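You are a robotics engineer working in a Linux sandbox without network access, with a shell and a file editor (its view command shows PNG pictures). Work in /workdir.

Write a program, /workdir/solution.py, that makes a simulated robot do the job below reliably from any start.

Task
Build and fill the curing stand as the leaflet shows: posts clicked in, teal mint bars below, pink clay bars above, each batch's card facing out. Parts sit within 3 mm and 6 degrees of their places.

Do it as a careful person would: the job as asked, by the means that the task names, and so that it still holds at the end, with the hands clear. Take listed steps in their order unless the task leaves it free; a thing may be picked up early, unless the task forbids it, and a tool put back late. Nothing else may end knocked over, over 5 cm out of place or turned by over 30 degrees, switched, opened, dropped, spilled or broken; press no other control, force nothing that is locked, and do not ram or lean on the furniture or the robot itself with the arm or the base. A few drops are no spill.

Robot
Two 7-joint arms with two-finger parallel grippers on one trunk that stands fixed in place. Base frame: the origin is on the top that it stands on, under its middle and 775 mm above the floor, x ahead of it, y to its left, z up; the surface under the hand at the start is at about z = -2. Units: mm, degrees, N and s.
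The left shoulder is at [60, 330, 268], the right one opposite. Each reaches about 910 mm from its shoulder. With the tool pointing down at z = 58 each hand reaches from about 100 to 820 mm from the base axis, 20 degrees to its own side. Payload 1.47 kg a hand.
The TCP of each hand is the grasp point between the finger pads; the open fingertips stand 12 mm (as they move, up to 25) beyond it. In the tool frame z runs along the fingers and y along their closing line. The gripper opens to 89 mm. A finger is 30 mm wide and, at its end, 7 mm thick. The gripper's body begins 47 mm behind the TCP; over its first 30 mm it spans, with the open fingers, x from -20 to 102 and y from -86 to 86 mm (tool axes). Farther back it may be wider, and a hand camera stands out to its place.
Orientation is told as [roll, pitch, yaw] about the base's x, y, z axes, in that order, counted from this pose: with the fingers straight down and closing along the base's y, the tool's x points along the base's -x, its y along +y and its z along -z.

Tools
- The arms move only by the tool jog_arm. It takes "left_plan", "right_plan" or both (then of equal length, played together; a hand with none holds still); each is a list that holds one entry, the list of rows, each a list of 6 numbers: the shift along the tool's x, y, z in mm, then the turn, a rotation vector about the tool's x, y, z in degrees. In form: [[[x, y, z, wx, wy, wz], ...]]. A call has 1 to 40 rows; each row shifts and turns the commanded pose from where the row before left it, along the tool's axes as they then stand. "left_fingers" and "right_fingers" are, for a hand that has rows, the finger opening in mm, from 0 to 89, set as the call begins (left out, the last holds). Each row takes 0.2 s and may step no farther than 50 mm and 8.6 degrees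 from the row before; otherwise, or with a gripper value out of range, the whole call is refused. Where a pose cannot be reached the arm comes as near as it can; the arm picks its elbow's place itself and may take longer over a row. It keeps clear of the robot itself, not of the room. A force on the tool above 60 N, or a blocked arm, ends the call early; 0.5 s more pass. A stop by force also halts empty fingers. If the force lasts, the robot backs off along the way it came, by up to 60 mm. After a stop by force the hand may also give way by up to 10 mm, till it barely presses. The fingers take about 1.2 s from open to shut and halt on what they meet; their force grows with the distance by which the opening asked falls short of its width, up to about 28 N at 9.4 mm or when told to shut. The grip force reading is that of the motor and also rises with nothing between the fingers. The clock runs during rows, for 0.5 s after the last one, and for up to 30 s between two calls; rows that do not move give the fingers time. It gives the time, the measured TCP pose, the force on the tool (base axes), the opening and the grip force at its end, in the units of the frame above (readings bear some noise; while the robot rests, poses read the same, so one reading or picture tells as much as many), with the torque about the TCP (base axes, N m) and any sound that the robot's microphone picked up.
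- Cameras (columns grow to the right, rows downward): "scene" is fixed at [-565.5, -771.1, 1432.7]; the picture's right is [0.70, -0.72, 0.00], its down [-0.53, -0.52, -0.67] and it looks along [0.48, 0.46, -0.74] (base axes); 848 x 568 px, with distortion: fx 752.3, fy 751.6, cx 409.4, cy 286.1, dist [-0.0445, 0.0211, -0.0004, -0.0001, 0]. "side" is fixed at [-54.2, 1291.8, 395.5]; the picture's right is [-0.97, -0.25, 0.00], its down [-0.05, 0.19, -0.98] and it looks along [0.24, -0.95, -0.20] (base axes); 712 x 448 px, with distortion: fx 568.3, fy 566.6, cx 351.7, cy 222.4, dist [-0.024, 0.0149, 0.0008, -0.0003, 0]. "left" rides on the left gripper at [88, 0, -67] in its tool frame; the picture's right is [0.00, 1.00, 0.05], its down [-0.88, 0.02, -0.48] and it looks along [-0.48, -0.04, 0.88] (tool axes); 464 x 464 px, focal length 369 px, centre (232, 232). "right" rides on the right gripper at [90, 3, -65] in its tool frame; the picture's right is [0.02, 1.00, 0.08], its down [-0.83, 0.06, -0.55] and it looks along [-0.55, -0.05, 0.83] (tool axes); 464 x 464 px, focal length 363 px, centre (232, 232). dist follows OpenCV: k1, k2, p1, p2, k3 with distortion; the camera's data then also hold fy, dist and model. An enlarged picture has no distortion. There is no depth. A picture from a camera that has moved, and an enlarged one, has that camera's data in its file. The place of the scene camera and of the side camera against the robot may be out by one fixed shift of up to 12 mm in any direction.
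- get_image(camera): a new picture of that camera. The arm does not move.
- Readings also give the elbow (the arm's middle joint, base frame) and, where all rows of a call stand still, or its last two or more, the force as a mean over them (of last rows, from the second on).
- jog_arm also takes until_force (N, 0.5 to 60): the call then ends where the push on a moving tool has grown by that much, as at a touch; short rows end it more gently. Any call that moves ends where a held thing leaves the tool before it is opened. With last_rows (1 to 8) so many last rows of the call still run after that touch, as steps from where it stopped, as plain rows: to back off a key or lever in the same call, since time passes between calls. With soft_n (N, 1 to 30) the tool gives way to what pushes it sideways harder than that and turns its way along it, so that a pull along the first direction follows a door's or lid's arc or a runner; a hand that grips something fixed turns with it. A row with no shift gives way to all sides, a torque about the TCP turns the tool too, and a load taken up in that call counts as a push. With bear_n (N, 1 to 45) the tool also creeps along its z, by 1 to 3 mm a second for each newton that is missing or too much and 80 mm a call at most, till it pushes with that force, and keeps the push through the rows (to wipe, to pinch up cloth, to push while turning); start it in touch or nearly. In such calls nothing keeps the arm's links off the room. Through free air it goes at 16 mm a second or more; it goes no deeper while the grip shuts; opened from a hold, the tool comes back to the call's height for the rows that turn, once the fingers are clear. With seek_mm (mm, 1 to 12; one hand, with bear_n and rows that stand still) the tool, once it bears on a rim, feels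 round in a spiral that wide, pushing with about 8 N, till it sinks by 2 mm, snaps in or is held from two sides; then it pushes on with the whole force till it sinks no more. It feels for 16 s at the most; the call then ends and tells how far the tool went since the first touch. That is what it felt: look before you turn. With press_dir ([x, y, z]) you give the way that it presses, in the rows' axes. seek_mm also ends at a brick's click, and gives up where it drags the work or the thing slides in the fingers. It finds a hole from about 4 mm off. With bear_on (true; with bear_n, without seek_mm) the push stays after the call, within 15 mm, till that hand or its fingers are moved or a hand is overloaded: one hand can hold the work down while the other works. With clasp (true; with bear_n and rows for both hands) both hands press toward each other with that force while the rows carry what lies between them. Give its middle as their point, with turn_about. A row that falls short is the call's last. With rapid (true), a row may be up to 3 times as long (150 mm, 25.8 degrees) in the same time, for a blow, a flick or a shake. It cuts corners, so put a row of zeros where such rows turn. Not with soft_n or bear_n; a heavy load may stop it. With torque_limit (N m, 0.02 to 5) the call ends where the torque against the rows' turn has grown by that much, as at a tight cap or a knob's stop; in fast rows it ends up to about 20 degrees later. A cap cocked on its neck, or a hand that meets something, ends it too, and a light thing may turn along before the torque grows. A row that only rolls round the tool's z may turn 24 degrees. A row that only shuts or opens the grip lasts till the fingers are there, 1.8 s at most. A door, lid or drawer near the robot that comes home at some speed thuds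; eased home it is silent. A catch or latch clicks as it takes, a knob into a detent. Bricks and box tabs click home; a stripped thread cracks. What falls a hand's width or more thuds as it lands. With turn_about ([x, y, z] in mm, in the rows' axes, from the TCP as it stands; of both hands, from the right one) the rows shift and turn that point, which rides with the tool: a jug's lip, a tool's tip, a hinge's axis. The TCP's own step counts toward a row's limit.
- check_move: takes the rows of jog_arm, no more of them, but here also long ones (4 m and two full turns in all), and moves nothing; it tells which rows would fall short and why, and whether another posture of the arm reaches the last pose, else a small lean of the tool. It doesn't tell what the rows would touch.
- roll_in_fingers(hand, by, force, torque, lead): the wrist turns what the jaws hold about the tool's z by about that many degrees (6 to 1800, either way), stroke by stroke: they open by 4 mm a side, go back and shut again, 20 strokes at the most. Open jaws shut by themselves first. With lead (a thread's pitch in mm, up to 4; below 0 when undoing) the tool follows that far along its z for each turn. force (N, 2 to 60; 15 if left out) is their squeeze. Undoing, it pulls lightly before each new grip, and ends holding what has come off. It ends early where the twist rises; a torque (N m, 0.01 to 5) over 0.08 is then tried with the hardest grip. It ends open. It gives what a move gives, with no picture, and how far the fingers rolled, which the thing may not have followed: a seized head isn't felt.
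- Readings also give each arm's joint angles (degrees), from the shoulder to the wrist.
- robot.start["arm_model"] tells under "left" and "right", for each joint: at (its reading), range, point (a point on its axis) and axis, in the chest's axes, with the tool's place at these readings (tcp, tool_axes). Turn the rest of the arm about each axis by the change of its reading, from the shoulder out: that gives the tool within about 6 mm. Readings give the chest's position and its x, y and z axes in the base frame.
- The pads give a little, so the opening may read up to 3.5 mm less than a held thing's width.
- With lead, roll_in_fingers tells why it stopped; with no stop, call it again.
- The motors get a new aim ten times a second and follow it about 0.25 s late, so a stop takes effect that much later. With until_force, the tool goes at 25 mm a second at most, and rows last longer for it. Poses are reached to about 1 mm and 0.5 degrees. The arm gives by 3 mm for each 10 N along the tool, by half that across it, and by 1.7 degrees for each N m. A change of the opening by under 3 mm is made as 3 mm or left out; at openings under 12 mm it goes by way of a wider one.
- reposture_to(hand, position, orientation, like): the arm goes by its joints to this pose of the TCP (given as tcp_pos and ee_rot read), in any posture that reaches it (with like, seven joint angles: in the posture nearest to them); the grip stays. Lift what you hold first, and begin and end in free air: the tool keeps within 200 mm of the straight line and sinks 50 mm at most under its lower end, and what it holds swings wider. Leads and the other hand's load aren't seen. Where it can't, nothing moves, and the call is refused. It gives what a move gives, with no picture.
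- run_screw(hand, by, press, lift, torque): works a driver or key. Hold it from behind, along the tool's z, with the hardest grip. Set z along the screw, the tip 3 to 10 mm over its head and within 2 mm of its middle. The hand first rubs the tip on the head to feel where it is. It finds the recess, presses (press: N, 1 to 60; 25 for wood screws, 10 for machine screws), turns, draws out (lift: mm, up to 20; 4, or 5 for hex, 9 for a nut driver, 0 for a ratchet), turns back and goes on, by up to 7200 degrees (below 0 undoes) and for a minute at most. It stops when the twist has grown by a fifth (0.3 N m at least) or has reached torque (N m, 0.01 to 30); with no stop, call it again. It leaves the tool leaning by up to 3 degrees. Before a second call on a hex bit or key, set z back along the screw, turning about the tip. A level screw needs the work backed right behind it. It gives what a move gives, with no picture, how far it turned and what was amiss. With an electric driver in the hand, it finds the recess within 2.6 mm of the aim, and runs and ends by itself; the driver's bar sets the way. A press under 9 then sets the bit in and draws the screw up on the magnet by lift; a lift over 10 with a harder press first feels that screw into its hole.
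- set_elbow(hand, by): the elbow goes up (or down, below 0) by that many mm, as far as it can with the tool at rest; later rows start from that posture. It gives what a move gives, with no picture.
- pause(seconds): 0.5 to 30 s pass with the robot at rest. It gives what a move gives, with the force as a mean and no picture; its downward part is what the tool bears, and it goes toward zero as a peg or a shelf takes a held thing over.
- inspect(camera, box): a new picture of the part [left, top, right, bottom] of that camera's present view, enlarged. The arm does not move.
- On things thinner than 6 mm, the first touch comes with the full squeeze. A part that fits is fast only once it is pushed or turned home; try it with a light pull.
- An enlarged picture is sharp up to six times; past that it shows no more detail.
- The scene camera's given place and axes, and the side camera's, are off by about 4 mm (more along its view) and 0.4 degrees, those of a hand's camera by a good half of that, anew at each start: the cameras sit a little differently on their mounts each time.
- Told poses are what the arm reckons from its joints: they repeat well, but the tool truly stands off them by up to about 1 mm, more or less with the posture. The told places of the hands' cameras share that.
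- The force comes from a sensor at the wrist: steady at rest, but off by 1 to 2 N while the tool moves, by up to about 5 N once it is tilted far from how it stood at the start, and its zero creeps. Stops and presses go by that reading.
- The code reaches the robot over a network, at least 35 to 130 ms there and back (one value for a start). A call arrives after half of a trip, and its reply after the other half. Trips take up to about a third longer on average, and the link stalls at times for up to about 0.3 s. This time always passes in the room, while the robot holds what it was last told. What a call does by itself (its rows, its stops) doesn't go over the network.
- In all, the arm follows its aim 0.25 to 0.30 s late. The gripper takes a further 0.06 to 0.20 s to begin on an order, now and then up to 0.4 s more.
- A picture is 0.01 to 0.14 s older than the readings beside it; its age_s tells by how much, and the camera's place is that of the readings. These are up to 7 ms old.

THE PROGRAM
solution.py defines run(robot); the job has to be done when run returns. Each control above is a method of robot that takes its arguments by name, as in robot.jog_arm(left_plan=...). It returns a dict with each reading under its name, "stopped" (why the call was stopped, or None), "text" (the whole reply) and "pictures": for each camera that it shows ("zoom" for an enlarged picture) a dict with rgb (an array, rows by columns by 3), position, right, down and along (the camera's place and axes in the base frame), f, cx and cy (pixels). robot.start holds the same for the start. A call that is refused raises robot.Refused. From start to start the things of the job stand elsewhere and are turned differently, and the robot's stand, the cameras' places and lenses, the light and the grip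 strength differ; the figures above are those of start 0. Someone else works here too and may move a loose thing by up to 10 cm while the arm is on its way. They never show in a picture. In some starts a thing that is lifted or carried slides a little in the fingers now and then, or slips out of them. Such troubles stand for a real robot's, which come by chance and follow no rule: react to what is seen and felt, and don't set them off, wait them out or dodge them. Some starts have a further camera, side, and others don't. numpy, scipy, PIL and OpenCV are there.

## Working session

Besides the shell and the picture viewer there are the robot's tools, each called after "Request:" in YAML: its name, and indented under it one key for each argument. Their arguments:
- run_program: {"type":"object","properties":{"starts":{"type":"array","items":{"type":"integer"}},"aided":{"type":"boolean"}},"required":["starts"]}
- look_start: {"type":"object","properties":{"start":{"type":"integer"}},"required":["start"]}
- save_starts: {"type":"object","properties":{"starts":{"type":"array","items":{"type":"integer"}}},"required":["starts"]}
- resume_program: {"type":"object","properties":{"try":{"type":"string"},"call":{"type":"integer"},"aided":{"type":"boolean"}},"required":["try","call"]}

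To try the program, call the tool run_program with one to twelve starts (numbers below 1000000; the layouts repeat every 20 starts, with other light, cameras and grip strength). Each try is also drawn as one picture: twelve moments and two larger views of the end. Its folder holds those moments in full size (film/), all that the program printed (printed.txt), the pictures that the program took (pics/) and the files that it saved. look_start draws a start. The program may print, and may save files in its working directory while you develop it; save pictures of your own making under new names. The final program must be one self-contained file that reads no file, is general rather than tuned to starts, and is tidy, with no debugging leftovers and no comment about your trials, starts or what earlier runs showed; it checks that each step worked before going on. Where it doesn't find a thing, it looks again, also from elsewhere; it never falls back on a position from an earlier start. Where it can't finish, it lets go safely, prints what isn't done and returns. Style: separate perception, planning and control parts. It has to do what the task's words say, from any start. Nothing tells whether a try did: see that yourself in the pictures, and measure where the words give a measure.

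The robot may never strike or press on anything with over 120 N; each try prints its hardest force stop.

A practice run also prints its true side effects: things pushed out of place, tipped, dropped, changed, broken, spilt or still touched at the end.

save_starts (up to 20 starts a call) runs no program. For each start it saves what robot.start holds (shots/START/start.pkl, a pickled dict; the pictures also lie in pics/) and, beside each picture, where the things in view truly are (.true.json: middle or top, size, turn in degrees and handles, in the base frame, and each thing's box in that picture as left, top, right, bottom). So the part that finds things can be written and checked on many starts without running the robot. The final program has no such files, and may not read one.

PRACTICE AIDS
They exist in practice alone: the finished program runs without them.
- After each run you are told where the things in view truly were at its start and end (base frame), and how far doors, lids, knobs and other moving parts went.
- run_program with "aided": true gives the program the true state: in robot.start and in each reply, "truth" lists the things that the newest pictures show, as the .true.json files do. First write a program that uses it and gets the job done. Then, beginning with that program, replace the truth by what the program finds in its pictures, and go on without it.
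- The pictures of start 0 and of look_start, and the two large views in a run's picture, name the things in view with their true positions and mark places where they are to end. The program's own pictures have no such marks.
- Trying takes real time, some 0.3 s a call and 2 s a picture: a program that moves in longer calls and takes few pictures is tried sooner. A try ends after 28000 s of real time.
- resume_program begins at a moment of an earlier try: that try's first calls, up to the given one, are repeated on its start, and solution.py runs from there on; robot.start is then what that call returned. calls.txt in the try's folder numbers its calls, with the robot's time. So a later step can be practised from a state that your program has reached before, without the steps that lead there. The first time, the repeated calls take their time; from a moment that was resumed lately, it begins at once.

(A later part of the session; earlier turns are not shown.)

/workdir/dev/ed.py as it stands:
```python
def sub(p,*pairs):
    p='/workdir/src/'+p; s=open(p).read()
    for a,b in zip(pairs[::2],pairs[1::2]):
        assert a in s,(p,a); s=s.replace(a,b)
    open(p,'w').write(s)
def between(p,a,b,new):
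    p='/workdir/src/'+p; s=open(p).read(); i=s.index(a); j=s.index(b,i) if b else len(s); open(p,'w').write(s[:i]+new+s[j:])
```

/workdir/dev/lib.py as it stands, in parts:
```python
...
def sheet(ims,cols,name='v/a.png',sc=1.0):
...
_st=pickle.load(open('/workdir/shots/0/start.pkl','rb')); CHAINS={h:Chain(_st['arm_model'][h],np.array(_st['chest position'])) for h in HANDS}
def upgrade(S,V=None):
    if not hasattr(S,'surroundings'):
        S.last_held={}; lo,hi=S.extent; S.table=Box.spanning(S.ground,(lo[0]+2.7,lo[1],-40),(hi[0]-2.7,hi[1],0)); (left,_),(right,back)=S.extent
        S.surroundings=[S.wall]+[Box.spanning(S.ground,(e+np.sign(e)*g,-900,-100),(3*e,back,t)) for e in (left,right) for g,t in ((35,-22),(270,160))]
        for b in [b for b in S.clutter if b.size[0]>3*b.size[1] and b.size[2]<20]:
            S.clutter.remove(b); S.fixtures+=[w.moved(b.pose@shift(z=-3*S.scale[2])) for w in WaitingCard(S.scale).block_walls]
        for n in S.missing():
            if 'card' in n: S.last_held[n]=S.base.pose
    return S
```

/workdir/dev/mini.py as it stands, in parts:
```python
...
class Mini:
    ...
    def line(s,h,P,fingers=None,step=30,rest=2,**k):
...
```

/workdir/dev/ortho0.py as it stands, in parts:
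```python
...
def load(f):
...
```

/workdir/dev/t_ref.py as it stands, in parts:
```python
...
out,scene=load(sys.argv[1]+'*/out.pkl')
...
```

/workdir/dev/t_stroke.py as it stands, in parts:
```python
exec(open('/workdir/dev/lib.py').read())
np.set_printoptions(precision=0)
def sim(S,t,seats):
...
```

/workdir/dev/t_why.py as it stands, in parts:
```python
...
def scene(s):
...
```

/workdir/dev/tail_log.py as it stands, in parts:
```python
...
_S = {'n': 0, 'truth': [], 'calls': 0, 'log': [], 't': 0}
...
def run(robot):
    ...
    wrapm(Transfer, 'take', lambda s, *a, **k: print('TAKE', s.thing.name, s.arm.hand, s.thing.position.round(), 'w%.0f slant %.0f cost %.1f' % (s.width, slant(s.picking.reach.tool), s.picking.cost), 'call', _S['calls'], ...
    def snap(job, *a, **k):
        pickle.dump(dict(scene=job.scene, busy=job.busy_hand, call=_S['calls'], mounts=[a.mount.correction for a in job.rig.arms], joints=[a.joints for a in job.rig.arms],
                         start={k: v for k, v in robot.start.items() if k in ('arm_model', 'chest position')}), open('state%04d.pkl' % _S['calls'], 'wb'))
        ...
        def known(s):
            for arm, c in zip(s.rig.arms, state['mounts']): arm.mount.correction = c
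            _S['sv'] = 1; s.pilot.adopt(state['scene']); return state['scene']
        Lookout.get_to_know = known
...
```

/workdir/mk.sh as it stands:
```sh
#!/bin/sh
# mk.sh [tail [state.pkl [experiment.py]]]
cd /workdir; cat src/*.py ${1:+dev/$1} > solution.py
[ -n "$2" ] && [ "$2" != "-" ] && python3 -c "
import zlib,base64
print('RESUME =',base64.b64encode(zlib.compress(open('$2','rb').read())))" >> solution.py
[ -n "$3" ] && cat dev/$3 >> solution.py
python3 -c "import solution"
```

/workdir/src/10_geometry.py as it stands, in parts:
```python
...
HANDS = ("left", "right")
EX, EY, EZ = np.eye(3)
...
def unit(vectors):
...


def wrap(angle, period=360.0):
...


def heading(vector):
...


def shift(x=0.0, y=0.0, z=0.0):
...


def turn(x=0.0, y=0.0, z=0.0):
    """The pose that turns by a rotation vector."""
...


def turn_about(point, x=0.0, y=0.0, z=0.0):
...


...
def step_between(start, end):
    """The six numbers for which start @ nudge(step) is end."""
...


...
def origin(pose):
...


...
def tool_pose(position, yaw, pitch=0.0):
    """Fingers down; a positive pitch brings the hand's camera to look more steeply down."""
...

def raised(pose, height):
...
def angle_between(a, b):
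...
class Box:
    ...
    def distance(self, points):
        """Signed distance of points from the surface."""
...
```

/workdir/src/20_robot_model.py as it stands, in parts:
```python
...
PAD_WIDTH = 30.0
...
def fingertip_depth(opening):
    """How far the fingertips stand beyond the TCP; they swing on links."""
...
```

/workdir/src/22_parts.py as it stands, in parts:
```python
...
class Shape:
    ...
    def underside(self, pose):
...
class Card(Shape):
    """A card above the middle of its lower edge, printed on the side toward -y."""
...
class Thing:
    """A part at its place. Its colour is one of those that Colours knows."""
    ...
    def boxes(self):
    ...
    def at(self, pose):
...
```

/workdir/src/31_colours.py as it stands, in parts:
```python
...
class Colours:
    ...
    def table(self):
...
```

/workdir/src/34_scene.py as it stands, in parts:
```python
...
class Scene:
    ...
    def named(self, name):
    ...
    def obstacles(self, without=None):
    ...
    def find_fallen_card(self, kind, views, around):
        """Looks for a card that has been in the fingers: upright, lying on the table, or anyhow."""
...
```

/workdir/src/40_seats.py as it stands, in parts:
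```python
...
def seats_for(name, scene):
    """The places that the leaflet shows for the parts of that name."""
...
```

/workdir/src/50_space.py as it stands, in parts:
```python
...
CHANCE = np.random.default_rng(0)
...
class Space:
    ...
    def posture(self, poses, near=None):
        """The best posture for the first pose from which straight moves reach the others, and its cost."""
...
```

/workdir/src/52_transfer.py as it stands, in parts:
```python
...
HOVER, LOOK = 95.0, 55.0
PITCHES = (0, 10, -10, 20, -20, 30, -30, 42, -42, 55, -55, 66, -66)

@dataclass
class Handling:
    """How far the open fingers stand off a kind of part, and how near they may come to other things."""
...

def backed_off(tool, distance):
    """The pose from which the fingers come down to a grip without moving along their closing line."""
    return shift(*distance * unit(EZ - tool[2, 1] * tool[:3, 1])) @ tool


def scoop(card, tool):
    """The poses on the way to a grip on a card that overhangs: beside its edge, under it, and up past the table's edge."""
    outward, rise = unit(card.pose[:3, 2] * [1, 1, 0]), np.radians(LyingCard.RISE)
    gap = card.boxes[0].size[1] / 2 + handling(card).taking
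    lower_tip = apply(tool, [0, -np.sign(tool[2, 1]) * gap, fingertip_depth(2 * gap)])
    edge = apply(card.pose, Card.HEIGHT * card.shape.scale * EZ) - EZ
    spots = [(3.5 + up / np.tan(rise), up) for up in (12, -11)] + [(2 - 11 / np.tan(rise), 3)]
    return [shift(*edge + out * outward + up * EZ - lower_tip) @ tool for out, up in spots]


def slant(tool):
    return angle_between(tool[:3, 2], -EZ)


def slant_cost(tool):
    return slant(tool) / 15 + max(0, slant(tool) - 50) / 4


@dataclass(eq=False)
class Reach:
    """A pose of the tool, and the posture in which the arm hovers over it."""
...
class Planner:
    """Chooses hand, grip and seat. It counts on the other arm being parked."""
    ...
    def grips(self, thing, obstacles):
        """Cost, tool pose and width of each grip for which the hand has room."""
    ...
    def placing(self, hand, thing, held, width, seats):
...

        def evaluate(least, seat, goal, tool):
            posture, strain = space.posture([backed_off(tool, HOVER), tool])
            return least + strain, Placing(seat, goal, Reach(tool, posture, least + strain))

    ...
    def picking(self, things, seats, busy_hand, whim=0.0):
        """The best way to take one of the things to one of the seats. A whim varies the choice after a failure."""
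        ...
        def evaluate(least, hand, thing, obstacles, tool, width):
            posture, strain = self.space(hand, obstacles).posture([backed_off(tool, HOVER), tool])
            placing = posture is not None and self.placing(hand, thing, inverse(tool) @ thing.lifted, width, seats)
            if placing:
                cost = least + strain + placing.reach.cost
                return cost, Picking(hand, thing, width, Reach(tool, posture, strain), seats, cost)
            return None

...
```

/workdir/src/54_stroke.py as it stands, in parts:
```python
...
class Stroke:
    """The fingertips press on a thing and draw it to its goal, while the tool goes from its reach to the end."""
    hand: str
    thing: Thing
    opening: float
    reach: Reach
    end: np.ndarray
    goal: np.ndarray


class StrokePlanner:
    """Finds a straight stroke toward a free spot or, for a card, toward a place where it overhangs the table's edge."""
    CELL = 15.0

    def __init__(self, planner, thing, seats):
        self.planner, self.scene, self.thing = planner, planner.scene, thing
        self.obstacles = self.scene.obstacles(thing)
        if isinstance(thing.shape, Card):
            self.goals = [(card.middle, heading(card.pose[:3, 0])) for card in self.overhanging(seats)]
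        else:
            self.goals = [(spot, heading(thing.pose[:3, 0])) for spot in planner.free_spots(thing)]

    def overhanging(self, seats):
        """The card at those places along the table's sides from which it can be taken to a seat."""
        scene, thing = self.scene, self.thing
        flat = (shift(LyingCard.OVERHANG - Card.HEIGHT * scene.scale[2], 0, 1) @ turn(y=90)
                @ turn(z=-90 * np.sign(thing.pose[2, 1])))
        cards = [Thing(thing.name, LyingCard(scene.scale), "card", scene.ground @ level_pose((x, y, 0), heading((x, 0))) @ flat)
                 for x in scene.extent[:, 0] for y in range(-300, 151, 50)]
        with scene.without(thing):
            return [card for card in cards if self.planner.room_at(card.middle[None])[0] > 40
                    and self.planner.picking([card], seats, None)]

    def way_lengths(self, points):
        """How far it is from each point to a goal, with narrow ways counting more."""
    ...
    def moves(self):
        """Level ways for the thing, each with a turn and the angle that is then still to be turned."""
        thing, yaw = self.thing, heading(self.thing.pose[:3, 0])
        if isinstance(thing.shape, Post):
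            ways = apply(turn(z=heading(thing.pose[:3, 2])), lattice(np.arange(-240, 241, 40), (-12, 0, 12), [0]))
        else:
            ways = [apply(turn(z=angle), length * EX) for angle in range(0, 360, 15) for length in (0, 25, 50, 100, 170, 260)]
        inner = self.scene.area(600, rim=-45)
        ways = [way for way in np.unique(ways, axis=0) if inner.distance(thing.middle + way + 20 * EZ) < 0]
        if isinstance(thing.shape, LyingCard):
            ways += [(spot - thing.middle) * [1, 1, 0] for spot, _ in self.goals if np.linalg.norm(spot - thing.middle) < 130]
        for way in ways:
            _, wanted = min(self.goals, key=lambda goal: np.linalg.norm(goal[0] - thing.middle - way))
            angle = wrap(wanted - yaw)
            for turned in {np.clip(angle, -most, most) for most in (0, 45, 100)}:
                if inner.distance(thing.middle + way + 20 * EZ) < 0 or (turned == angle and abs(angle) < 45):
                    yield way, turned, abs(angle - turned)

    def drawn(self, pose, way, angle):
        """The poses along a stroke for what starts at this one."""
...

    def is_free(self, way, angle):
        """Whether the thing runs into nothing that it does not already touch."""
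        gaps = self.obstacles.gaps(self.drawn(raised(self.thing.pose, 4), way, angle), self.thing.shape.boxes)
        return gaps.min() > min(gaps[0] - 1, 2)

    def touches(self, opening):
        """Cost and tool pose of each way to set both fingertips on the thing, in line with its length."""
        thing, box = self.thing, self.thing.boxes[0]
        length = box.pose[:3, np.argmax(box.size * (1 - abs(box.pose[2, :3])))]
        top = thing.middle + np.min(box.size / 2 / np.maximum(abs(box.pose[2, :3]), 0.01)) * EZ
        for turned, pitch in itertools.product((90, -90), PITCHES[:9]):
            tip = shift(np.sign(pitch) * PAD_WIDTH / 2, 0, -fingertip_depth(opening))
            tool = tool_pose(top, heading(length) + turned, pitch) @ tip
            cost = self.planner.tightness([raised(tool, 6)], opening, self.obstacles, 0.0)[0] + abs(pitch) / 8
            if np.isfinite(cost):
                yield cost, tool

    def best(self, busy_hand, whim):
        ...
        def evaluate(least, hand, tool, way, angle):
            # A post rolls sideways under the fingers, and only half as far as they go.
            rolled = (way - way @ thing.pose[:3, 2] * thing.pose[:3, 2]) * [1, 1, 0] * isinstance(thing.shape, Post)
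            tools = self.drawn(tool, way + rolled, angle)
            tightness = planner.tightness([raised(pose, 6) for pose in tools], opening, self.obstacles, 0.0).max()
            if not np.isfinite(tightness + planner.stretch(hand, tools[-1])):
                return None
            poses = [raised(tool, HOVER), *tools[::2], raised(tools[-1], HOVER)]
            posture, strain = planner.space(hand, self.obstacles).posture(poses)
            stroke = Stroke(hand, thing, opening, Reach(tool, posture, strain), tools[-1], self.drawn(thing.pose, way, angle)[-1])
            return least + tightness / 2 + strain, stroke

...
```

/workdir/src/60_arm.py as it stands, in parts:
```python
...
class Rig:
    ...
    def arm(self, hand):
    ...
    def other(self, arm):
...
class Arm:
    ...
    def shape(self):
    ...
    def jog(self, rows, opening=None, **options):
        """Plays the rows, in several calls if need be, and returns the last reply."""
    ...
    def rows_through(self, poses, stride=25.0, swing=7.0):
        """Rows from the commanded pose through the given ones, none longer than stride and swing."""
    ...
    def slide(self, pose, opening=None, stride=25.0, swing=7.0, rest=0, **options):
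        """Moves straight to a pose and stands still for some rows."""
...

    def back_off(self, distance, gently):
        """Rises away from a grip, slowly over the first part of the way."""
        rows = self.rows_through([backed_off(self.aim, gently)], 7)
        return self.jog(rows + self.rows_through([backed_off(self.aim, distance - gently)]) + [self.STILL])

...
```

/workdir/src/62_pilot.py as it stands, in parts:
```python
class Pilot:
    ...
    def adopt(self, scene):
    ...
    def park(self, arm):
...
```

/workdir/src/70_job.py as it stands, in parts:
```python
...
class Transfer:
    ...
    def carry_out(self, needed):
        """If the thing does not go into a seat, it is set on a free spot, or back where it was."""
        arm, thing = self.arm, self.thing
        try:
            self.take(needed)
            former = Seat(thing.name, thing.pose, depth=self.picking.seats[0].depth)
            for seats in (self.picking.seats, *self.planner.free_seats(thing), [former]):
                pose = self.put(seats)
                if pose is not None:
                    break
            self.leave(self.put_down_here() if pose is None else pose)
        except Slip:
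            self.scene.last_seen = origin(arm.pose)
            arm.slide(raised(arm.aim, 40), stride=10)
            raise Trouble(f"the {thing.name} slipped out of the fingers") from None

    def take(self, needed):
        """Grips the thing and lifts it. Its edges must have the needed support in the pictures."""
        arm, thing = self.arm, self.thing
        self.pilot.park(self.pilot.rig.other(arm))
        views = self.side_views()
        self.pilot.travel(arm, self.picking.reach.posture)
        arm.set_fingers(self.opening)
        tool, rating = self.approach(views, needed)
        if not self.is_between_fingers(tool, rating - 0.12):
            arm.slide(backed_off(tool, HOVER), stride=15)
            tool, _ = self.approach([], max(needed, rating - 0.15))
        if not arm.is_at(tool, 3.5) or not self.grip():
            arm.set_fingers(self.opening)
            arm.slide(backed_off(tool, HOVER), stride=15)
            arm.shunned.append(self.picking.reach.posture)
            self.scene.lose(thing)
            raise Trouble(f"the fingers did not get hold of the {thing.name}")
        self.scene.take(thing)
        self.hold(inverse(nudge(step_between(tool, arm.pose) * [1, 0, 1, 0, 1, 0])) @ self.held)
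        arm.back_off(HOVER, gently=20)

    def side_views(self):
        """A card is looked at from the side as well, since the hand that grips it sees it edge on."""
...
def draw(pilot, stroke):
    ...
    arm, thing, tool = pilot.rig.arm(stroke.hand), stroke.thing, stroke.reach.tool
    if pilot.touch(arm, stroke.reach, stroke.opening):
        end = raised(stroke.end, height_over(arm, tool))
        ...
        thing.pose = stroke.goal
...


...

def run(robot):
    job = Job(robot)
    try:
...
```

```bash
cd /workdir && cat > /tmp/e.py <<'E'
exec(open('/workdir/dev/ed.py').read())
between('52_transfer.py','@dataclass\nclass Handling','def scoop(','''def backed_off(tool, distance):
    """The pose from which the fingers come down to a grip without moving along their closing line."""
    return shift(*distance * unit(EZ - tool[2, 1] * tool[:3, 1])) @ tool


@dataclass
class Handling:
    """How far the open fingers stand off a kind of part, how near they may come to other things, and their way out."""
    taking: float
    leaving: float
    least_gap: float
    away: callable = backed_off


HANDLING = {Bar: Handling(7.0, 3.5, 1.5), Post: Handling(7.0, 4.0, 1.5), Shelf: Handling(6.0, 3.0, 1.5),
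            Card: Handling(6.0, 2.0, -3.0), WaitingCard: Handling(6.0, 2.0, -3.0),
            LyingCard: Handling(15.0, 2.0, -3.0, raised)}


def handling(thing):
    return HANDLING[type(thing.shape)]


''')
sub('52_transfer.py','''            posture, strain = self.space(hand, obstacles).posture([backed_off(tool, HOVER), tool])
            placing =''','''            posture, strain = self.space(hand, obstacles).posture([handling(thing).away(tool, HOVER), tool])
            placing =''')
sub('60_arm.py','''    def back_off(self, distance, gently):
        """Rises away from a grip, slowly over the first part of the way."""
        rows = self.rows_through([backed_off(self.aim, gently)], 7)
        return self.jog(rows + self.rows_through([backed_off(self.aim, distance - gently)]) + [self.STILL])''','''    def back_off(self, distance, gently, away=backed_off):
        """Rises away from a grip, slowly over the first part of the way."""
        rows = self.rows_through([away(self.aim, gently)], 7)
        return self.jog(rows + self.rows_through([away(self.aim, distance - gently)]) + [self.STILL])''')
sub('70_job.py','''        arm, thing = self.arm, self.thing
        self.pilot.park(self.pilot.rig.other(arm))''','''        arm, thing, away = self.arm, self.thing, handling(self.thing).away
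        self.pilot.park(self.pilot.rig.other(arm))''','arm.slide(backed_off(tool, HOVER), stride=15)','arm.slide(away(tool, HOVER), stride=15)',
'''        arm.back_off(HOVER, gently=20)

    def side''','''        arm.back_off(HOVER, gently=20, away=away)

    def side''','''            self.scene.last_seen = origin(arm.pose)
''','''            self.scene.last_seen, self.scene.last_held[thing.name] = origin(arm.pose), arm.pose @ self.held
''')
between('54_stroke.py','    def touches(self','        def evaluate(','''    def touches(self):
        """Cost, hand and tool pose of the best ways to set both fingertips on the thing, in line with its length."""
        thing, box, planner = self.thing, self.thing.boxes[0], self.planner
        longest = np.argmax(box.size * (1 - abs(box.pose[2, :3])))
        length, spare = box.pose[:3, longest], (box.size[longest] - self.OPENING) / 2 - 8
        top = thing.middle + np.min(box.size / 2 / np.maximum(abs(box.pose[2, :3]), 0.01)) * EZ
        tips = [(pitch, np.sign(pitch) * PAD_WIDTH / 2) for pitch in PITCHES[:9]]
        tips += itertools.product(PITCHES[:5 if isinstance(thing.shape, Post) else 1], (10, -10))
        ways = [(abs(pitch) / 8 + abs(aside) / 20 + abs(along),
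                 tool_pose(top + along * spare * length, heading(length) + turned, pitch)
                 @ shift(aside, 0, -fingertip_depth(self.OPENING)))
                for (pitch, aside), turned, along in itertools.product(tips, (90, -90), (0, 1, -1))]
        tightness = planner.tightness([raised(tool, 6) for _, tool in ways], self.OPENING, self.obstacles, 0.0)
        ways = sorted(((cost + extra, tool) for (cost, tool), extra in zip(ways, tightness) if np.isfinite(extra)),
                      key=lambda way: way[0])
        for hand in HANDS:
            space = planner.space(hand, self.obstacles)
            yield from itertools.islice(((cost, hand, tool) for cost, tool in ways
                                         if np.isfinite(space.posture([raised(tool, HOVER), tool])[1])), 8)

    def best(self, busy_hand, whim):
        thing, planner = self.thing, self.planner
        moves = [move for move in self.moves() if self.is_free(*move[:2])] if self.goals else []
        if not moves:
            return None
        now, *then = self.way_lengths(thing.middle + np.array([np.zeros(3)] + [move[0] for move in moves]))
        gains = [(now - length) / 30 + abs(turned) / 25 + 3 * (length < self.CELL and not rest)
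                 for length, (_, turned, rest) in zip(then, moves)]
        options = [(max(gains) - gain + cost + 0.6 * (hand != busy_hand) + whim * CHANCE.random(), (hand, tool, way, angle))
                   for (cost, hand, tool), (gain, (way, angle, _)) in itertools.product(self.touches(), zip(gains, moves))
                   if gain > 0.3]

''')
sub('54_stroke.py','    CELL = 15.0\n','    CELL, OPENING = 15.0, 28.0\n','for pose in tools], opening,','for pose in tools], self.OPENING,',
'''            stroke = Stroke(hand, thing, opening, Reach(tool, posture, strain), tools[-1], self.drawn(thing.pose, way, angle)[-1])
            return least + tightness / 2 + strain, stroke''','''            goal = self.settled(self.drawn(thing.pose, way, angle)[-1])
            return least + tightness / 2 + strain, Stroke(hand, thing, Reach(tool, posture, strain), tools[-1], goal)''',
'    opening: float\n','','''    def is_free(''','''    def settled(self, pose):
        """The pose that the thing has when it comes down from this one to lie on the table."""
        up = max(np.r_[pose[:3, :3].T, -pose[:3, :3].T], key=lambda axis: axis[2])
        pose = turn_about(self.thing.at(pose).middle, *unit(np.cross(up, EZ)) * angle_between(up, EZ)) @ pose
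        return raised(pose, self.scene.floor - self.thing.shape.underside(pose))

    def is_free(''')
sub('70_job.py','stroke.opening','StrokePlanner.OPENING')
E
python3 /tmp/e.py && python3 - <<'E'
s=open('/workdir/dev/lib.py').read(); up=s[s.index('def upgrade'):]
t=open('/workdir/dev/tail_log.py').read()
if 'def upgrade' not in t:
    t=t.replace('def run(robot):',up+'\ndef run(robot):',1).replace("s.pilot.adopt(state['scene'])","s.pilot.adopt(upgrade(state['scene']))")
    t=t.replace("    def snap(job,","""    drw = g['draw']
    def draw(pilot, st):
        t = st.thing; print('DRAW', t.name, st.hand, t.middle, '>', t.at(st.goal).middle, 'turn %.0f slant %.0f' % (wrap(heading(st.goal[:3,0])-heading(t.pose[:3,0])), slant(st.reach.tool)), 'call', _S['calls'], 't', _S['t']); drw(pilot, st)
    g['draw'] = draw
    def snap(job,""",1)
    open('/workdir/dev/tail_log.py','w').write(t)
E
python3 dev/t_stroke.py
```

```text
 | l [-12.   2.] 0 sl9 1s | take post r sl42>42 14.1 1s | take post l sl30>59 14.3 1s
start0/d0124 108  | l [-6. 24.] 0 sl0 1s | l [  0. 100.] -98 sl0 1s | l [30. 69.] 0 sl0 1s | l [-0.  0.] 0 sl0 1s | l [0. 0.] 0 sl0 1s | l [0. 0.] 0 sl0 1s | l [0. 0.] 0 sl0 1s | l [0. 0.] 0 sl0 1s | l [0. 0.] 0 sl0 1s
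start0/d0153 111  | r [  85. -147.] 89 sl0 1s | r [-77. -49.] 0 sl0 1s | r [0. 0.] 0 sl0 1s | r [0. 0.] 0 sl0 1s | r [0. 0.] 0 sl0 1s | r [0. 0.] 0 sl0 1s | r [0. 0.] 0 sl0 1s | r [0. 0.] 0 sl0 1s | r [0. 0.] 0 sl0 1s
start13/d0126 12  | take mint card r sl20>10 5.5 0s
start13/d0154 6  | take clay card r sl5>7 2.7 0s
start16/d0135 14  | take post l sl0>0 1.1 2s | take mint card r sl14>0 3.2 0s
start16/d0163 90  | r [ 71. -71.] -44 sl29 1s | r [-130. -225.] -45 sl29 1s | r [-260.    0.] 0 sl19 1s | r [-184.  184.] 0 sl0 1s | r [-22.  12.] 0 sl0 2s | r [-6. 24.] 0 sl0 3s | r [-22. -12.] 0 sl0 4s | r [ 6. 24.] 0 sl9 3s | r [-6. 24.] 0 sl9 3s
start18/d0125 116  | l [ 44. 164.] -90 sl0 1s | l [49. 75.] 0 sl0 1s | l [ 0. -0.] 0 sl0 1s | l [0. 0.] 0 sl0 1s | l [0. 0.] 0 sl0 1s | l [0. 0.] 0 sl0 1s | l [0. 0.] 0 sl0 1s | l [0. 0.] 0 sl0 1s | l [0. 0.] 0 sl0 1s
start18/d0154 1  | take clay card r sl0>0 1.1 0s
start3/d0126 29  | take mint card l sl30>0 4.0 0s
start3/d0156 90  | r [ -44. -164.] 87 sl0 1s | r [-170.    0.] 0 sl0 1s | r [  5. -62.] 0 sl0 1s | r [0. 0.] 0 sl0 1s | r [0. 0.] 0 sl0 1s | r [0. 0.] 0 sl0 1s | r [0. 0.] 0 sl0 1s | r [0. 0.] 0 sl0 1s | r [0. 0.] 0 sl0 1s
start5/d0126 90  | l [  0. 170.] 0 sl0 1s | l [35. 35.] -93 sl0 1s | l [-107.   53.] 0 sl0 1s | l [-50.   2.] 0 sl0 1s | l [0. 0.] 0 sl0 1s | l [0. 0.] 0 sl0 1s | l [0. 0.] 0 sl0 1s | l [0. 0.] 0 sl0 1s | l [0. 0.] 0 sl0 1s
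start5/d0156 110  | r [   0. -170.] -45 sl0 1s | r [  9. -43.] -35 sl0 1s | r [100.  -4.] 0 sl0 1s | r [0. 0.] 0 sl0 1s | r [0. 0.] 0 sl0 1s | r [0. 0.] 0 sl0 1s | r [0. 0.] 0 sl0 1s | r [0. 0.] 0 sl0 1s | r [0. 0.] 0 sl0 1s
start9/d0126 118  | l [-147.   85.] 89 sl9 1s | l [  0. 100.] 0 sl0 1s | l [82. 61.] 0 sl0 1s | l [0. 0.] 0 sl0 1s | l [0. 0.] 0 sl0 1s | l [0. 0.] 0 sl0 1s | l [0. 0.] 0 sl0 1s | l [0. 0.] 0 sl0 1s | l [0. 0.] 0 sl0 1s
start9/d0156 90  | r [-13.  48.] 45 sl0 1s | r [ 6. 24.] 24 sl0 1s | take clay bar r sl0>0 1.4 2s | r [-120.  120.] 0 sl0 1s | r [13. 48.] 0 sl0 1s | l [-100.    0.] 0 sl0 1s | l [-35.  35.] 0 sl0 1s | l [12. 22.] 0 sl0 1s | take clay bar l sl0>0 1.2 2s
```

```bash
cd /workdir && cat > /tmp/b.py <<'E'
__name__='x'; exec(open('/workdir/dev/t_stroke.py').read())
np.set_printoptions(precision=2)
S,V,p,tt=load('025_start3/d0156.pkl'); upgrade(S); k='clay card'
S.find_fallen_card(Thing(k,Card(S.scale),'streak'),V,p); t=S.named(k)[0]; seats=seats_for('mint card',S)
print(sim(S,t,seats)); P=Planner(S,CHAINS,{h:[] for h in HANDS}); sp=StrokePlanner(P,t,seats)
for c in sp.overhanging(seats): print(step_between(c.pose,t.pose))
print(list(P.grips(t,S.obstacles(t))), P.picking([t],seats,None))
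E
python3 /tmp/b.py
```

```text
 | r [ -44.   -164.21] 87 sl0 1s | r [-170.    0.] 0 sl0 1s | r [  4.68 -61.86] 0 sl0 1s | r [0. 0.] 0 sl0 1s | r [0. 0.] 0 sl0 1s | r [0. 0.] 0 sl0 1s | r [0. 0.] 0 sl0 1s | r [0. 0.] 0 sl0 1s | r [0. 0.] 0 sl0 1s
[   50.       0.   -1232.17     0.      -0.     180.  ]
[  100.       0.   -1232.17     0.      -0.     180.  ]
[  150.       0.   -1232.17     0.      -0.     180.  ]
[  200.       0.   -1232.17     0.      -0.     180.  ]
[  250.       0.   -1232.17     0.      -0.     180.  ]
[  300.       0.   -1232.17     0.      -0.     180.  ]
[  350.       0.   -1232.17     0.      -0.     180.  ]
[  400.       0.   -1232.17     0.      -0.     180.  ]
[ 50.     0.    41.43 180.     0.    -0.  ]
[  0.     0.    41.43 180.     0.    -0.  ]
[] None
```

```bash
cd /workdir && python3 - <<'E'
exec(open('/workdir/dev/ed.py').read())
sub('54_stroke.py','turn(z=-90 * np.sign','turn(z=90 * np.sign','for spot, _ in self.goals if np.linalg.norm(spot - thing.middle) < 130]','for spot, _ in self.goals if 2 < np.linalg.norm(spot - thing.middle) < 130]',
'''                if inner.distance(thing.middle + way + 20 * EZ) < 0 or (turned == angle and abs(angle) < 45):''','''                at_brink = inner.distance(thing.middle + way + 20 * EZ) > 0
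                if (way.any() or abs(turned) > 3) and (not at_brink or (turned == angle and abs(angle) < 45)):''')
E
python3 dev/t_stroke.py; ls runs/025_start0 runs/025_start3 runs/025_start5 | grep state; grep -h "^X" runs/025_start[035]/printed.txt
```

```text
 | l [-12.   2.] 0 sl9 1s | take post r sl42>42 14.1 1s | take post l sl30>59 14.3 1s
start0/d0124 108  | l [-6. 24.] 0 sl0 1s | l [-50.  87.] 81 sl29 1s | l [80. 82.] 0 sl0 1s | take mint card l sl42>0 3.4 0s
start0/d0153 111  | r [  -0. -100.] -90 sl0 1s | r [  8. -96.] 0 sl0 1s | take clay card r sl41>0 3.6 0s
start13/d0126 12  | take mint card r sl20>10 5.5 0s
start13/d0154 6  | take clay card r sl5>7 2.7 0s
start16/d0135 14  | take post l sl0>0 1.1 1s | take mint card r sl14>0 3.2 0s
start16/d0163 90  | r [ 35. -35.] 0 sl29 1s | r [ 12. -22.] 0 sl42 2s | r [-130. -225.] 0 sl42 1s | r [-260.    0.] 89 sl19 1s | r [-120.  120.] 0 sl0 1s | r [-97. -26.] 0 sl0 1s | r [26. 97.] 0 sl0 2s | r [ 0. 25.] 0 sl0 4s | r [-12.  22.] 0 sl9 3s
start18/d0125 116  | l [ -0. 170.] 89 sl0 1s | l [93. 69.] 0 sl0 1s | take mint card l sl42>0 4.3 0s
start18/d0154 1  | take clay card r sl0>0 1.1 0s
start3/d0126 29  | take mint card l sl30>0 4.0 0s
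start3/d0156 90  | r [-184. -184.] -92 sl0 1s | r [-25. -42.] 0 sl0 1s | take clay card r sl42>0 6.6 0s
start5/d0126 90  | l [  0. 170.] 0 sl0 1s | l [-25.  43.] 86 sl0 1s | l [-96.  47.] 0 sl0 1s | take mint card l sl42>0 4.3 0s
start5/d0156 110  | r [  44. -164.] 98 sl0 1s | r [ 65. -53.] 0 sl0 1s | take clay card r sl42>0 5.0 0s
start9/d0126 118  | l [-87.  50.] -90 sl0 1s | l [-71.  71.] 0 sl0 2s | l [ -7. 116.] 0 sl0 1s | take mint card l sl41>0 3.6 0s
start9/d0156 90  | r [  0. 100.] -44 sl0 1s | r [  6. -24.] -65 sl0 1s | take clay bar r sl0>0 1.4 3s | r [-147.  -85.] 0 sl0 1s | r [-67. 251.] 0 sl0 1s | l [-35.  35.] 0 sl0 1s | take clay bar l sl0>0 1.0 2s | l [ 85. 147.] 0 sl0 1s | l [-50.  87.] 0 sl0 1s
state0124.pkl
state0153.pkl
state0182.pkl
state0209.pkl
state0126.pkl
state0156.pkl
state0184.pkl
state0215.pkl
state0126.pkl
state0156.pkl
state0183.pkl
state0209.pkl
X drop mint card 124 h 50 False [417. 413. 127.] [('mint card', [444.0, 416.0, 7.0], -85.0, 108)]
X drop clay card 153 h 33 False [ 381. -312.  110.] [('clay card', [406.0, -317.0, 7.0], -93.0, 111)]
X drop post 182 h 69 True [471. 274. 257.] [('shelf post', [456.0, 270.0, 64.0], -93.0, 0)]
X drop post 209 h 50 True [474. 272. 258.] [('shelf post', [485.0, 319.0, 6.0], 179.0, 90)]
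X drop mint card 126 h 23 False [443. 220.  89.] [('mint card', [453.0, 220.0, 23.0], -85.0, 29)]
X drop clay card 156 h 21 True [ 473. -589.  202.] [('clay card', [491.0, -587.0, -8.0], -82.0, 90)]
X drop post 184 h 69 True [511. 110. 246.] [('shelf post', [503.0, 72.0, 54.0], -85.0, 0)]
X drop post 215 h 92 True [549.  27. 246.] [('shelf post', [566.0, -56.0, -2.0], -168.0, 90)]
X drop mint card 126 h 85 True [396. 539. 208.] [('mint card', [411.0, 534.0, 1.0], -89.0, 90)]
X drop clay card 156 h 92 False [ 408. -191.  164.] [('clay card', [380.0, -188.0, 7.0], -102.0, 110)]
X drop post 183 h 29 False [468. 474. 142.] [('shelf post', [477.0, 425.0, 58.0], -92.0, 0)]
X drop post 209 h 52 False [477. 425. 166.] [('shelf post', [456.0, 416.0, 19.0], -70.0, 77)]
```

```bash
cd /workdir && python3 - <<'E'
for f in ('dev/lib.py','dev/tail_log.py'):
    s=open(f).read()
    s=s.replace("""        for b in [b for b in S.clutter if b.size[0]>3*b.size[1] and b.size[2]<20]:
""","""        for n,b in zip(('mint card','clay card'),[b for b in S.clutter if b.size[0]>3*b.size[1] and b.size[2]<20]):
            S.last_held[n]=b.pose
""").replace("S.last_held[n]=S.base.pose","S.last_held.setdefault(n,S.base.pose)")
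    open(f,'w').write(s)
E
./mk.sh tail_log.py runs/025_start0/state0209.pkl
```

```text
(no output)
```

Request:
resume_program:
  try: "025_start0"
  call: 209
  aided: true

```text
start 0: the program ran to its end; ended at 1195 s after 489 calls; force stops 0; side effects: none; picture: runs/031_start0/film.png
truly, at the start (base frame, mm): upper shelf middle [241.0, 34.0, 9.0], turned -95.0 degrees; mint soap bar middle [480.0, -347.0, 27.0], turned -5.0 degrees; mint soap bar middle [283.0, -261.0, 27.0], turned -161.0 degrees; mint soap bar middle [186.0, 390.0, 27.0], turned -25.0 degrees; mint soap bar middle [236.0, -287.0, 27.0], turned 170.0 degrees; mint soap bar middle [66.0, -215.0, 27.0], turned 153.0 degrees; mint soap bar middle [363.0, -201.0, 27.0], turned -158.0 degrees; mint card middle [418.0, 413.0, 24.0], turned -93.0 degrees; clay soap bar middle [204.0, 272.0, 27.0], turned -112.0 degrees; clay soap bar middle [347.0, 281.0, 27.0], turned 88.0 degrees; clay soap bar middle [477.0, 421.0, 27.0], turned 7.0 degrees; clay soap bar middle [552.0, -190.0, 27.0], turned -82.0 degrees; clay soap bar middle [128.0, 204.0, 27.0], turned 163.0 degrees; clay soap bar middle [294.0, 235.0, 27.0], turned -155.0 degrees; clay card middle [381.0, -312.0, 24.0], turned -93.0 degrees; shelf post middle [456.0, 270.0, 64.0], turned -93.0 degrees
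truly, at the end (base frame, mm): upper shelf middle [241.0, 34.0, 9.0], turned -95.0 degrees; mint soap bar middle [385.0, -48.0, 53.0], turned 87.0 degrees; mint soap bar middle [388.0, 31.0, 53.0], turned 87.0 degrees; mint soap bar middle [393.0, 110.0, 53.0], turned -93.0 degrees; mint soap bar middle [390.0, 70.0, 53.0], turned -93.0 degrees; mint soap bar middle [395.0, 150.0, 53.0], turned -93.0 degrees; mint soap bar middle [387.0, -8.0, 53.0], turned -93.0 degrees; mint card middle [266.0, 612.0, -1.0], turned -3.0 degrees; clay soap bar middle [204.0, 272.0, 27.0], turned -112.0 degrees; clay soap bar middle [347.0, 281.0, 27.0], turned 88.0 degrees; clay soap bar middle [480.0, 421.0, 27.0], turned 3.0 degrees; clay soap bar middle [552.0, -190.0, 27.0], turned -82.0 degrees; clay soap bar middle [128.0, 204.0, 27.0], turned 163.0 degrees; clay soap bar middle [294.0, 235.0, 27.0], turned -155.0 degrees; clay card middle [406.0, -317.0, 7.0], turned -93.0 degrees; shelf post middle [485.0, 319.0, 6.0], turned 179.0 degrees
```

```bash
cd /workdir && grep -n "DRAW" runs/031_start0/printed.txt | head -1; awk '/DRAW/{f=1} f' runs/031_start0/printed.txt | grep -v " update " | cut -c1-190 | head -70
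```

```text
103:DRAW mint card left [442.1 416.1   8.5] > [435.7 440.2  -0.9] turn 0 slant 0 call 413 t 653.4
DRAW mint card left [442.1 416.1   8.5] > [435.7 440.2  -0.9] turn 0 slant 0 call 413 t 653.4
   touch touch rest [ 0.1 -0.1 15.4] F [ 0.7 -0.7  1. ] w 28.6
   fit59 draw mint card 1 0.69 [-0.6 -4.4  4.4  3.6  5.6  0.6] err [-4.   0.1 -2.2] tilt 111
DRAW mint card left [440.  439.1   4.8] > [414.2 535.7  -0.9] turn 45 slant 10 call 421 t 669.8
   touch touch rest [ 0.7  0.2 16.5] F [ 0.5 -0.7  1. ] w 28.6
   fit60 draw mint card 1 0.01 [ 9.6  0.   5.8 -0.   4.1 -0. ] err [-11.9  58.   -7.9] tilt 91
  saved s064
  searched 4 [399.1 520.4  38.1] False missing {'mint card': 1}
  searched 4 [399.1 520.4  38.1] True missing {}
DRAW mint card left [437.  474.4   8.1] > [462.9 571.   -0.9] turn 69 slant 0 call 445 t 705.8
   touch touch rest [ 0.8  0.1 12.8] F [ 0.4 -0.2  1.7] w 27.5
   fit65 draw mint card 1 0.04 [ 0.7  0.  -0.9  0.  -8.6  0. ] err [-20.7  29.    0.1] tilt 90
  saved s069
  searched 4 [461.8 549.5  38.1] False missing {'mint card': 1}
  searched 4 [461.8 549.5  38.1] True missing {}
DRAW mint card left [479.8 541.9   1.2] > [566.5 604.   -0.9] turn 26 slant 0 call 469 t 755.0
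   touch touch rest [0.1 0.2 8.1] F [ 0.3 -0.8  0.7] w 27.5
   fit70 draw mint card 1 0.96 [-0.2 -0.3 -0.1 -0.  -0.1  0. ] err [-0.7 -0.1  0.3] tilt 90
TAKE mint card left [565. 582.  -1.] w2 slant 42 cost 7.6 call 477 t 775.0 real 438
   fit71 approach mint card 2 0.98 [-0.6  0.2  0.2 -0.  -0.  -0. ] 
   TROUBLE 489 the fingers did not get hold of the mint card
Looking again: the fingers did not get hold of the mint card.
  saved s074
  searched 4 [564.7 582.7  38.1] False missing {'mint card': 1}
  searched 4 [564.7 582.7  38.1] True missing {}
DRAW mint card left [566.  598.1   0.7] > [516.6 606.5  -0.9] turn -0 slant 0 call 505 t 818.4
   touch touch rest [0.3 0.1 9.1] F [-0.2 -0.9  0.4] w 27.5
   fit75 draw mint card 1 0.95 [ 2.4 -0.3 -1.1 -0.  -0.2  0. ] err [-1.1  0.3  0.4] tilt 90
TAKE mint card left [518. 584.  -1.] w2 slant 42 cost 7.4 call 513 t 836.5 real 485
   fit76 approach mint card 2 0.97 [-0.1 -1.   0.5  0.  -0.1 -0. ] 
   TROUBLE 525 the fingers did not get hold of the mint card
Looking again: the fingers did not get hold of the mint card.
  saved s079
  searched 4 [517.9 584.3  38.1] False missing {'mint card': 1}
  searched 4 [517.9 584.3  38.1] True missing {}
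DRAW mint card left [517.6 600.2   0.9] > [516.6 606.5  -0.9] turn -0 slant 0 call 541 t 883.5
   touch touch rest [ 0.5 -0.1  8.8] F [-0.1 -0.9  0.7] w 28.6
   fit80 draw mint card 1 0.94 [ 0.6 -0.3 -0.5  0.   0.3 -0. ] err [-0.7 -0.1  0.4] tilt 90
TAKE mint card left [516. 584.  -1.] w2 slant 42 cost 8.1 call 549 t 900.7 real 532
   fit81 approach mint card 2 0.97 [-0.6  0.1  0.4 -0.   0.  -0. ] 
   TROUBLE 561 the fingers did not get hold of the mint card
Looking again: the fingers did not get hold of the mint card.
  saved s084
  searched 4 [515.5 584.9  38.1] False missing {'mint card': 1}
  searched 4 [515.5 584.9  38.1] True missing {}
DRAW mint card left [516.1 599.3   1. ] > [416.7 611.4  -0.9] turn 0 slant 0 call 575 t 948.3
   touch touch rest [0.3 0.2 8.7] F [ 0.  -0.8  1.2] w 27.9
   fit85 draw mint card 1 0.95 [ 3.3 -0.4 -0.2  0.  -0.1 -0. ] err [0.  0.  0.5] tilt 90
TAKE mint card left [419. 590.  -1.] w2 slant 42 cost 10.2 call 582 t 966.6 real 582
   fit86 approach mint card 2 0.98 [-0.2 -1.3  0.3 -0.  -0.   0. ] 
   TROUBLE 593 the fingers did not get hold of the mint card
Looking again: the fingers did not get hold of the mint card.
  saved s088
  searched 4 [418.8 589.8  38.1] False missing {'mint card': 1}
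  searched 4 [418.8 589.8  38.1] True missing {}
DRAW mint card left [419.2 605.9   1.3] > [366.8 613.9  -0.9] turn 0 slant 0 call 605 t 1009.5
   touch touch rest [0.3 0.3 8.2] F [ 0.1 -0.9  1.3] w 27.9
   fit89 draw mint card 1 0.71 [ 1.  -0.6 -0.  -0.   0.1  0. ] err [-0.2  0.8  0.6] tilt 90
TAKE mint card left [367. 592.  -0.] w2 slant 42 cost 11.1 call 612 t 1030.5 real 630
   fit90 approach mint card 2 0.98 [-0.4 -0.9 -0.2 -0.   0.  -0. ] 
   TROUBLE 623 the fingers did not get hold of the mint card
Looking again: the fingers did not get hold of the mint card.
  saved s091
  searched 4 [366.3 592.1  38.1] False missing {'mint card': 1}
  searched 4 [366.3 592.1  38.1] True missing {}
DRAW mint card left [367.1 608.2   1. ] > [316.9 616.3  -0.9] turn 0 slant 0 call 639 t 1072.1
   touch touch rest [0.6 0.3 8.4] F [-0.4 -1.   1.3] w 28.6
   fit92 draw mint card 1 0.94 [ 1.7 -0.3 -1.2  0.  -0.   0. ] err [-0.6  0.1  0.4] tilt 90
TAKE mint card left [317. 594.  -1.] w2 slant 42 cost 8.4 call 647 t 1091.2 real 678
   fit93 approach mint card 2 0.98 [-0.3 -0.3  0.1 -0.   0.1 -0. ] 
```

```bash
cd /workdir && cat dev/showlog.py; python3 dev/showlog.py 031_start0 413 430 | cut -c1-230;  python3 dev/showlog.py 031_start0 445 453 | cut -c1-230; python3 dev/showlog.py 031_start0 469 490 | cut -c1-230
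```

```text
import pickle,sys,numpy as np
np.set_printoptions(precision=1,suppress=True,linewidth=200)
L=pickle.load(open('/workdir/runs/%s/log.pkl'%sys.argv[1],'rb')); a,b=int(sys.argv[2]),int(sys.argv[3])
for c,n,k,r in L:
    if a<=c<=b:
        if isinstance(r,str): print(c,n,'REF',r[:80]); continue
        h=k.get('hand') or k.get('camera') or ('left' if 'left_plan' in k else 'right')
        if n in('get_image','inspect','check_move'): print(c,n); continue
        rows=np.array(k.get(h+'_plan',[[[0]*6]])[0])
        print(c,n[:3],h[0],len(rows),rows.sum(0),{x:y for x,y in k.items() if 'plan' not in x and x not in('position','orientation','like','hand')},'->',np.array(r[h+'_tcp_pos']),np.array(r[h+'_ee_rot']),'F',np.array(r[h+'_force']),'w',r[h+'_width'],(r['stopped'] or '')[:int(sys.argv[4]) if sys.argv[4:] else 30])
413 get_image
414 rep r 1 [0 0 0 0 0 0] {} -> [ -43.8 -716.4  379.8] [ 0.   0.  75.3] F [ 0.1 -0.2  0.6] w 29.6 
415 rep l 1 [0 0 0 0 0 0] {} -> [432.7 415.  129.3] [   0.1    0.  -173.8] F [ 0.3 -0.4  0.5] w 70.0 
416 jog l 2 [0. 0. 0. 0. 0. 0.] {'left_fingers': 28.0} -> [431.7 414.8 128.9] [   0.1   -0.1 -173.8] F [ 0.2 -0.6  0.1] w 28.6 
417 jog l 7 [ 0. -0. 70. -0. -0. -0.] {} -> [431.6 414.6  59.2] [   0.1   -0.1 -173.8] F [ 0.4 -0.5  0.5] w 28.6 
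418 jog l 24 [ 0. -0. 35.  0.  0.  0.] {'until_force': 3} -> [432.3 414.9  39.7] [   0.1   -0.1 -173.8] F [ 0.7 -0.7  1. ] w 28.6 stopped in row 15 (left hand):
419 jog l 7 [ -3.9 -24.7   0.    0.    0.    0. ] {'bear_n': 4} -> [425.7 439.1  39.4] [   0.2    0.  -173.8] F [ 0.1 -0.7  2.9] w 28.6 
420 jog l 8 [ -0.   0. -95.   0.   0.   0.] {} -> [425.5 439.1 133.3] [   0.1    0.  -173.8] F [ 0.5 -0.5  0.1] w 28.6 
421 get_image
422 rep r 1 [0 0 0 0 0 0] {} -> [ -43.8 -716.4  379.8] [ 0.   0.  75.3] F [ 0.1 -0.3  0.7] w 29.6 
423 rep l 1 [0 0 0 0 0 0] {} -> [429.6 439.  128.2] [   0.1  -10.1 -179.2] F [ 0.5 -1.1  0.5] w 28.6 
424 jog l 2 [0. 0. 0. 0. 0. 0.] {'left_fingers': 28.0} -> [429.4 439.1 128. ] [   0.1  -10.1 -179.2] F [ 0.5 -0.9  0.6] w 28.6 
425 jog l 7 [12.2 -0.  68.9  0.  -0.  -0. ] {} -> [429.  438.9  57.7] [   0.1  -10.1 -179.2] F [ 0.6 -0.5  0.6] w 28.6 
426 jog l 24 [ 6.1 -0.  34.5  0.   0.   0. ] {'until_force': 3} -> [430.3 439.2  39.3] [   0.1  -10.1 -179.2] F [ 0.5 -0.7  1. ] w 28.6 stopped in row 15 (left hand):
427 jog l 19 [ 11.3 -89.   -2.   -7.8   0.  -44.3] {'bear_n': 4} -> [405.9 526.5  25.7] [   0.3  -10.1 -134.4] F [ 1.  -3.2  4.8] w 28.6 
428 jog l 8 [-16.7   0.  -93.5   0.    0.    0. ] {} -> [404.6 526.9 119.2] [   0.2  -10.1 -134.4] F [ 0.7 -0.5  0.4] w 27.9 
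429 get_image
430 rep r 1 [0 0 0 0 0 0] {} -> [ -43.8 -716.4  379.8] [ 0.   0.  75.3] F [-0.1 -0.1  0.4] w 29.6 
445 get_image
446 rep r 1 [0 0 0 0 0 0] {} -> [ -43.7 -716.4  379.8] [ 0.   0.  75.3] F [ 0.  -0.5  0.4] w 29.6 
447 rep l 1 [0 0 0 0 0 0] {} -> [437.  474.3 129.3] [  0.2  -0.1 107.4] F [ 0.4 -0.9  0.2] w 88.7 
448 jog l 2 [0. 0. 0. 0. 0. 0.] {'left_fingers': 28.0} -> [437.1 474.4 129.2] [  0.2  -0.1 107.4] F [ 0.3 -0.9  0.2] w 27.5 
449 jog l 7 [-0. -0. 70. -0.  0.  0.] {} -> [437.3 474.1  58.7] [  0.2  -0.1 107.4] F [ 0.5 -0.7  0.3] w 27.5 
450 jog l 24 [ 0.  0. 35.  0.  0.  0.] {'until_force': 3} -> [437.8 474.5  36.7] [  0.2  -0.1 107.4] F [ 0.4 -0.2  1.7] w 27.5 stopped in row 18 (left hand):
451 jog l 27 [-39.  -85.5   0.   -0.    0.  -69.4] {'bear_n': 4} -> [463.4 570.8  25.3] [  0.3   0.1 176.6] F [ 0.4 -1.3  2.9] w 27.9 
452 jog l 7 [  0.2  -0.  -95.    0.    0.    0. ] {} -> [462.6 570.3 118.5] [  0.1   0.1 176.5] F [ 0.7 -0.7  0.4] w 27.5 
453 get_image
469 get_image
470 rep r 1 [0 0 0 0 0 0] {} -> [ -43.9 -716.4  379.8] [ 0.   0.  75.3] F [-0.5 -0.4  0.5] w 29.6 
471 rep l 1 [0 0 0 0 0 0] {} -> [479.3 541.8 121.7] [   0.1    0.  -119.3] F [ 0.2 -0.5 -0.1] w 88.7 
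472 jog l 2 [0. 0. 0. 0. 0. 0.] {'left_fingers': 28.0} -> [480.1 541.6 121.6] [   0.     0.  -119.3] F [ 0.  -1.   0.2] w 27.5 
473 jog l 7 [ 0.  0. 70.  0. -0. -0.] {} -> [479.5 542.4  52.2] [   0.     0.  -119.3] F [ 0.2 -0.9  0.4] w 27.5 
474 jog l 24 [-0.  0. 35.  0.  0.  0.] {'until_force': 3} -> [479.9 542.1  25.1] [   0.     0.  -119.3] F [ 0.3 -0.8  0.7] w 27.5 stopped in row 20 (left hand):
475 jog l 17 [ 83.9  64.4   0.    0.    0.  -26.2] {'bear_n': 4} -> [566.6 604.4  25.1] [  0.    0.  -92.8] F [-0.8 -1.3  4.9] w 27.9 
476 jog l 8 [  0.   0. -95.   0.   0.   0.] {} -> [566.7 604.  118.5] [  0.   0. -93.] F [ 0.2 -0.6  0. ] w 27.5 
477 get_image
478 rep r 1 [0 0 0 0 0 0] {} -> [ -43.6 -716.5  379.8] [-0.1  0.  75.3] F [-0.9  0.   0.5] w 29.6 
479 rep l 1 [0 0 0 0 0 0] {} -> [533.1 552.3 174. ] [  -0.2   20.  -135.5] F [ 0.1 -0.7 -0.1] w 27.5 
480 jog l 2 [0. 0. 0. 0. 0. 0.] {'left_fingers': 89.0} -> [533.3 553.2 174.2] [  -0.1   20.  -134.9] F [-0.1 -0.6  0.2] w 88.7 
481 get_image
482 rep l 1 [0 0 0 0 0 0] {} -> [566.4 614.4 135.9] [ 42.1  -0.2 177.2] F [ 0.6 -0.8 -0.3] w 88.7 
483 jog l 2 [0. 0. 0. 0. 0. 0.] {'left_fingers': 31.88766999690634} -> [566.6 614.2 136. ] [ 42.   -0.2 177.2] F [ 0.5 -0.7  0. ] w 32.3 
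484 get_image
485 jog l 13 [ -0.6 -87.6  51.9  -0.    0.   -0. ] {'until_force': 6} -> [567.9 644.3  39.2] [ 42.1  -0.2 177.2] F [ 0.8 -0.7  0.6] w 32.3 
486 jog l 31 [-0.  23.7 18.8  0.   0.   0. ] {'until_force': 5} -> [567.2 614.5  41.9] [ 42.   -0.2 177.2] F [ 0.7 -1.   0. ] w 32.3 
487 jog l 2 [0. 0. 0. 0. 0. 0.] {'left_fingers': 0.0} -> [567.2 614.6  41.8] [ 42.   -0.2 177.2] F [ 0.6 -0.8  0.2] w 0.0 
488 jog l 2 [0. 0. 0. 0. 0. 0.] {'left_fingers': 31.88766999690634} -> [567.2 614.6  41.8] [ 42.   -0.2 177.2] F [ 0.6 -0.7  0.1] w 32.0 
489 jog l 7 [  0.   63.6 -70.6   0.    0.    0. ] {} -> [566.8 614.1 136.8] [ 42.   -0.2 177.2] F [ 0.5 -0.7  0. ] w 32.0 
490 rep r 1 [0 0 0 0 0 0] {} -> [ -44.  -716.4  379.8] [ 0.   0.  75.2] F [-0.6  0.   0.7] w 29.6 
```

```bash
cd /workdir && ls runs/031_start0/pics | awk -F_ '$1>=410 && $1<=500' | head -30; python3 - <<'E'
exec(open('/workdir/dev/lib.py').read())
fs=[f for n in (421,429,453,477,481,484) for f in glob.glob('/workdir/runs/031_start0/pics/*%d_*.png'%n)]
print(fs)
sheet([cv2.imread(f)[:,:,::-1] for f in fs],3)
E
```

```text
411_left.json
411_left.png
415_left.json
415_left.png
418_left.json
418_left.png
421_left.json
421_left.png
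424_left.json
424_left.png
426_left.json
426_left.png
428_left.json
428_left.png
437_left.json
437_left.png
442_left.json
442_left.png
446_left.json
446_left.png
448_left.json
448_left.png
453_left.json
453_left.png
459_left.json
459_left.png
467_left.json
467_left.png
476_left.json
476_left.png
['/workdir/runs/031_start0/pics/421_left.png', '/workdir/runs/031_start0/pics/453_left.png', '/workdir/runs/031_start0/pics/484_left.png']
```

```bash
cd /workdir && ls runs/031_start0/pics | grep png | awk -F_ '$1>=395 && $1<=490' | tr '\n' ' '; python3 - <<'E'
exec(open('/workdir/dev/lib.py').read())
fs=['/workdir/runs/031_start0/f%03d.jpg'%n for n in (59,60,65,70)]+['/workdir/runs/031_start0/pics/%d_left.png'%n for n in (446,448)]
sheet([cv2.imread(f)[:,:,::-1] for f in fs],3)
E
```

```text
395_right.png 402_left.png 404_left.png 411_left.png 415_left.png 418_left.png 421_left.png 424_left.png 426_left.png 428_left.png 437_left.png 442_left.png 446_left.png 448_left.png 453_left.png 459_left.png 467_left.png 476_left.png 480_left.png 484_left.png 488_left.png 
```

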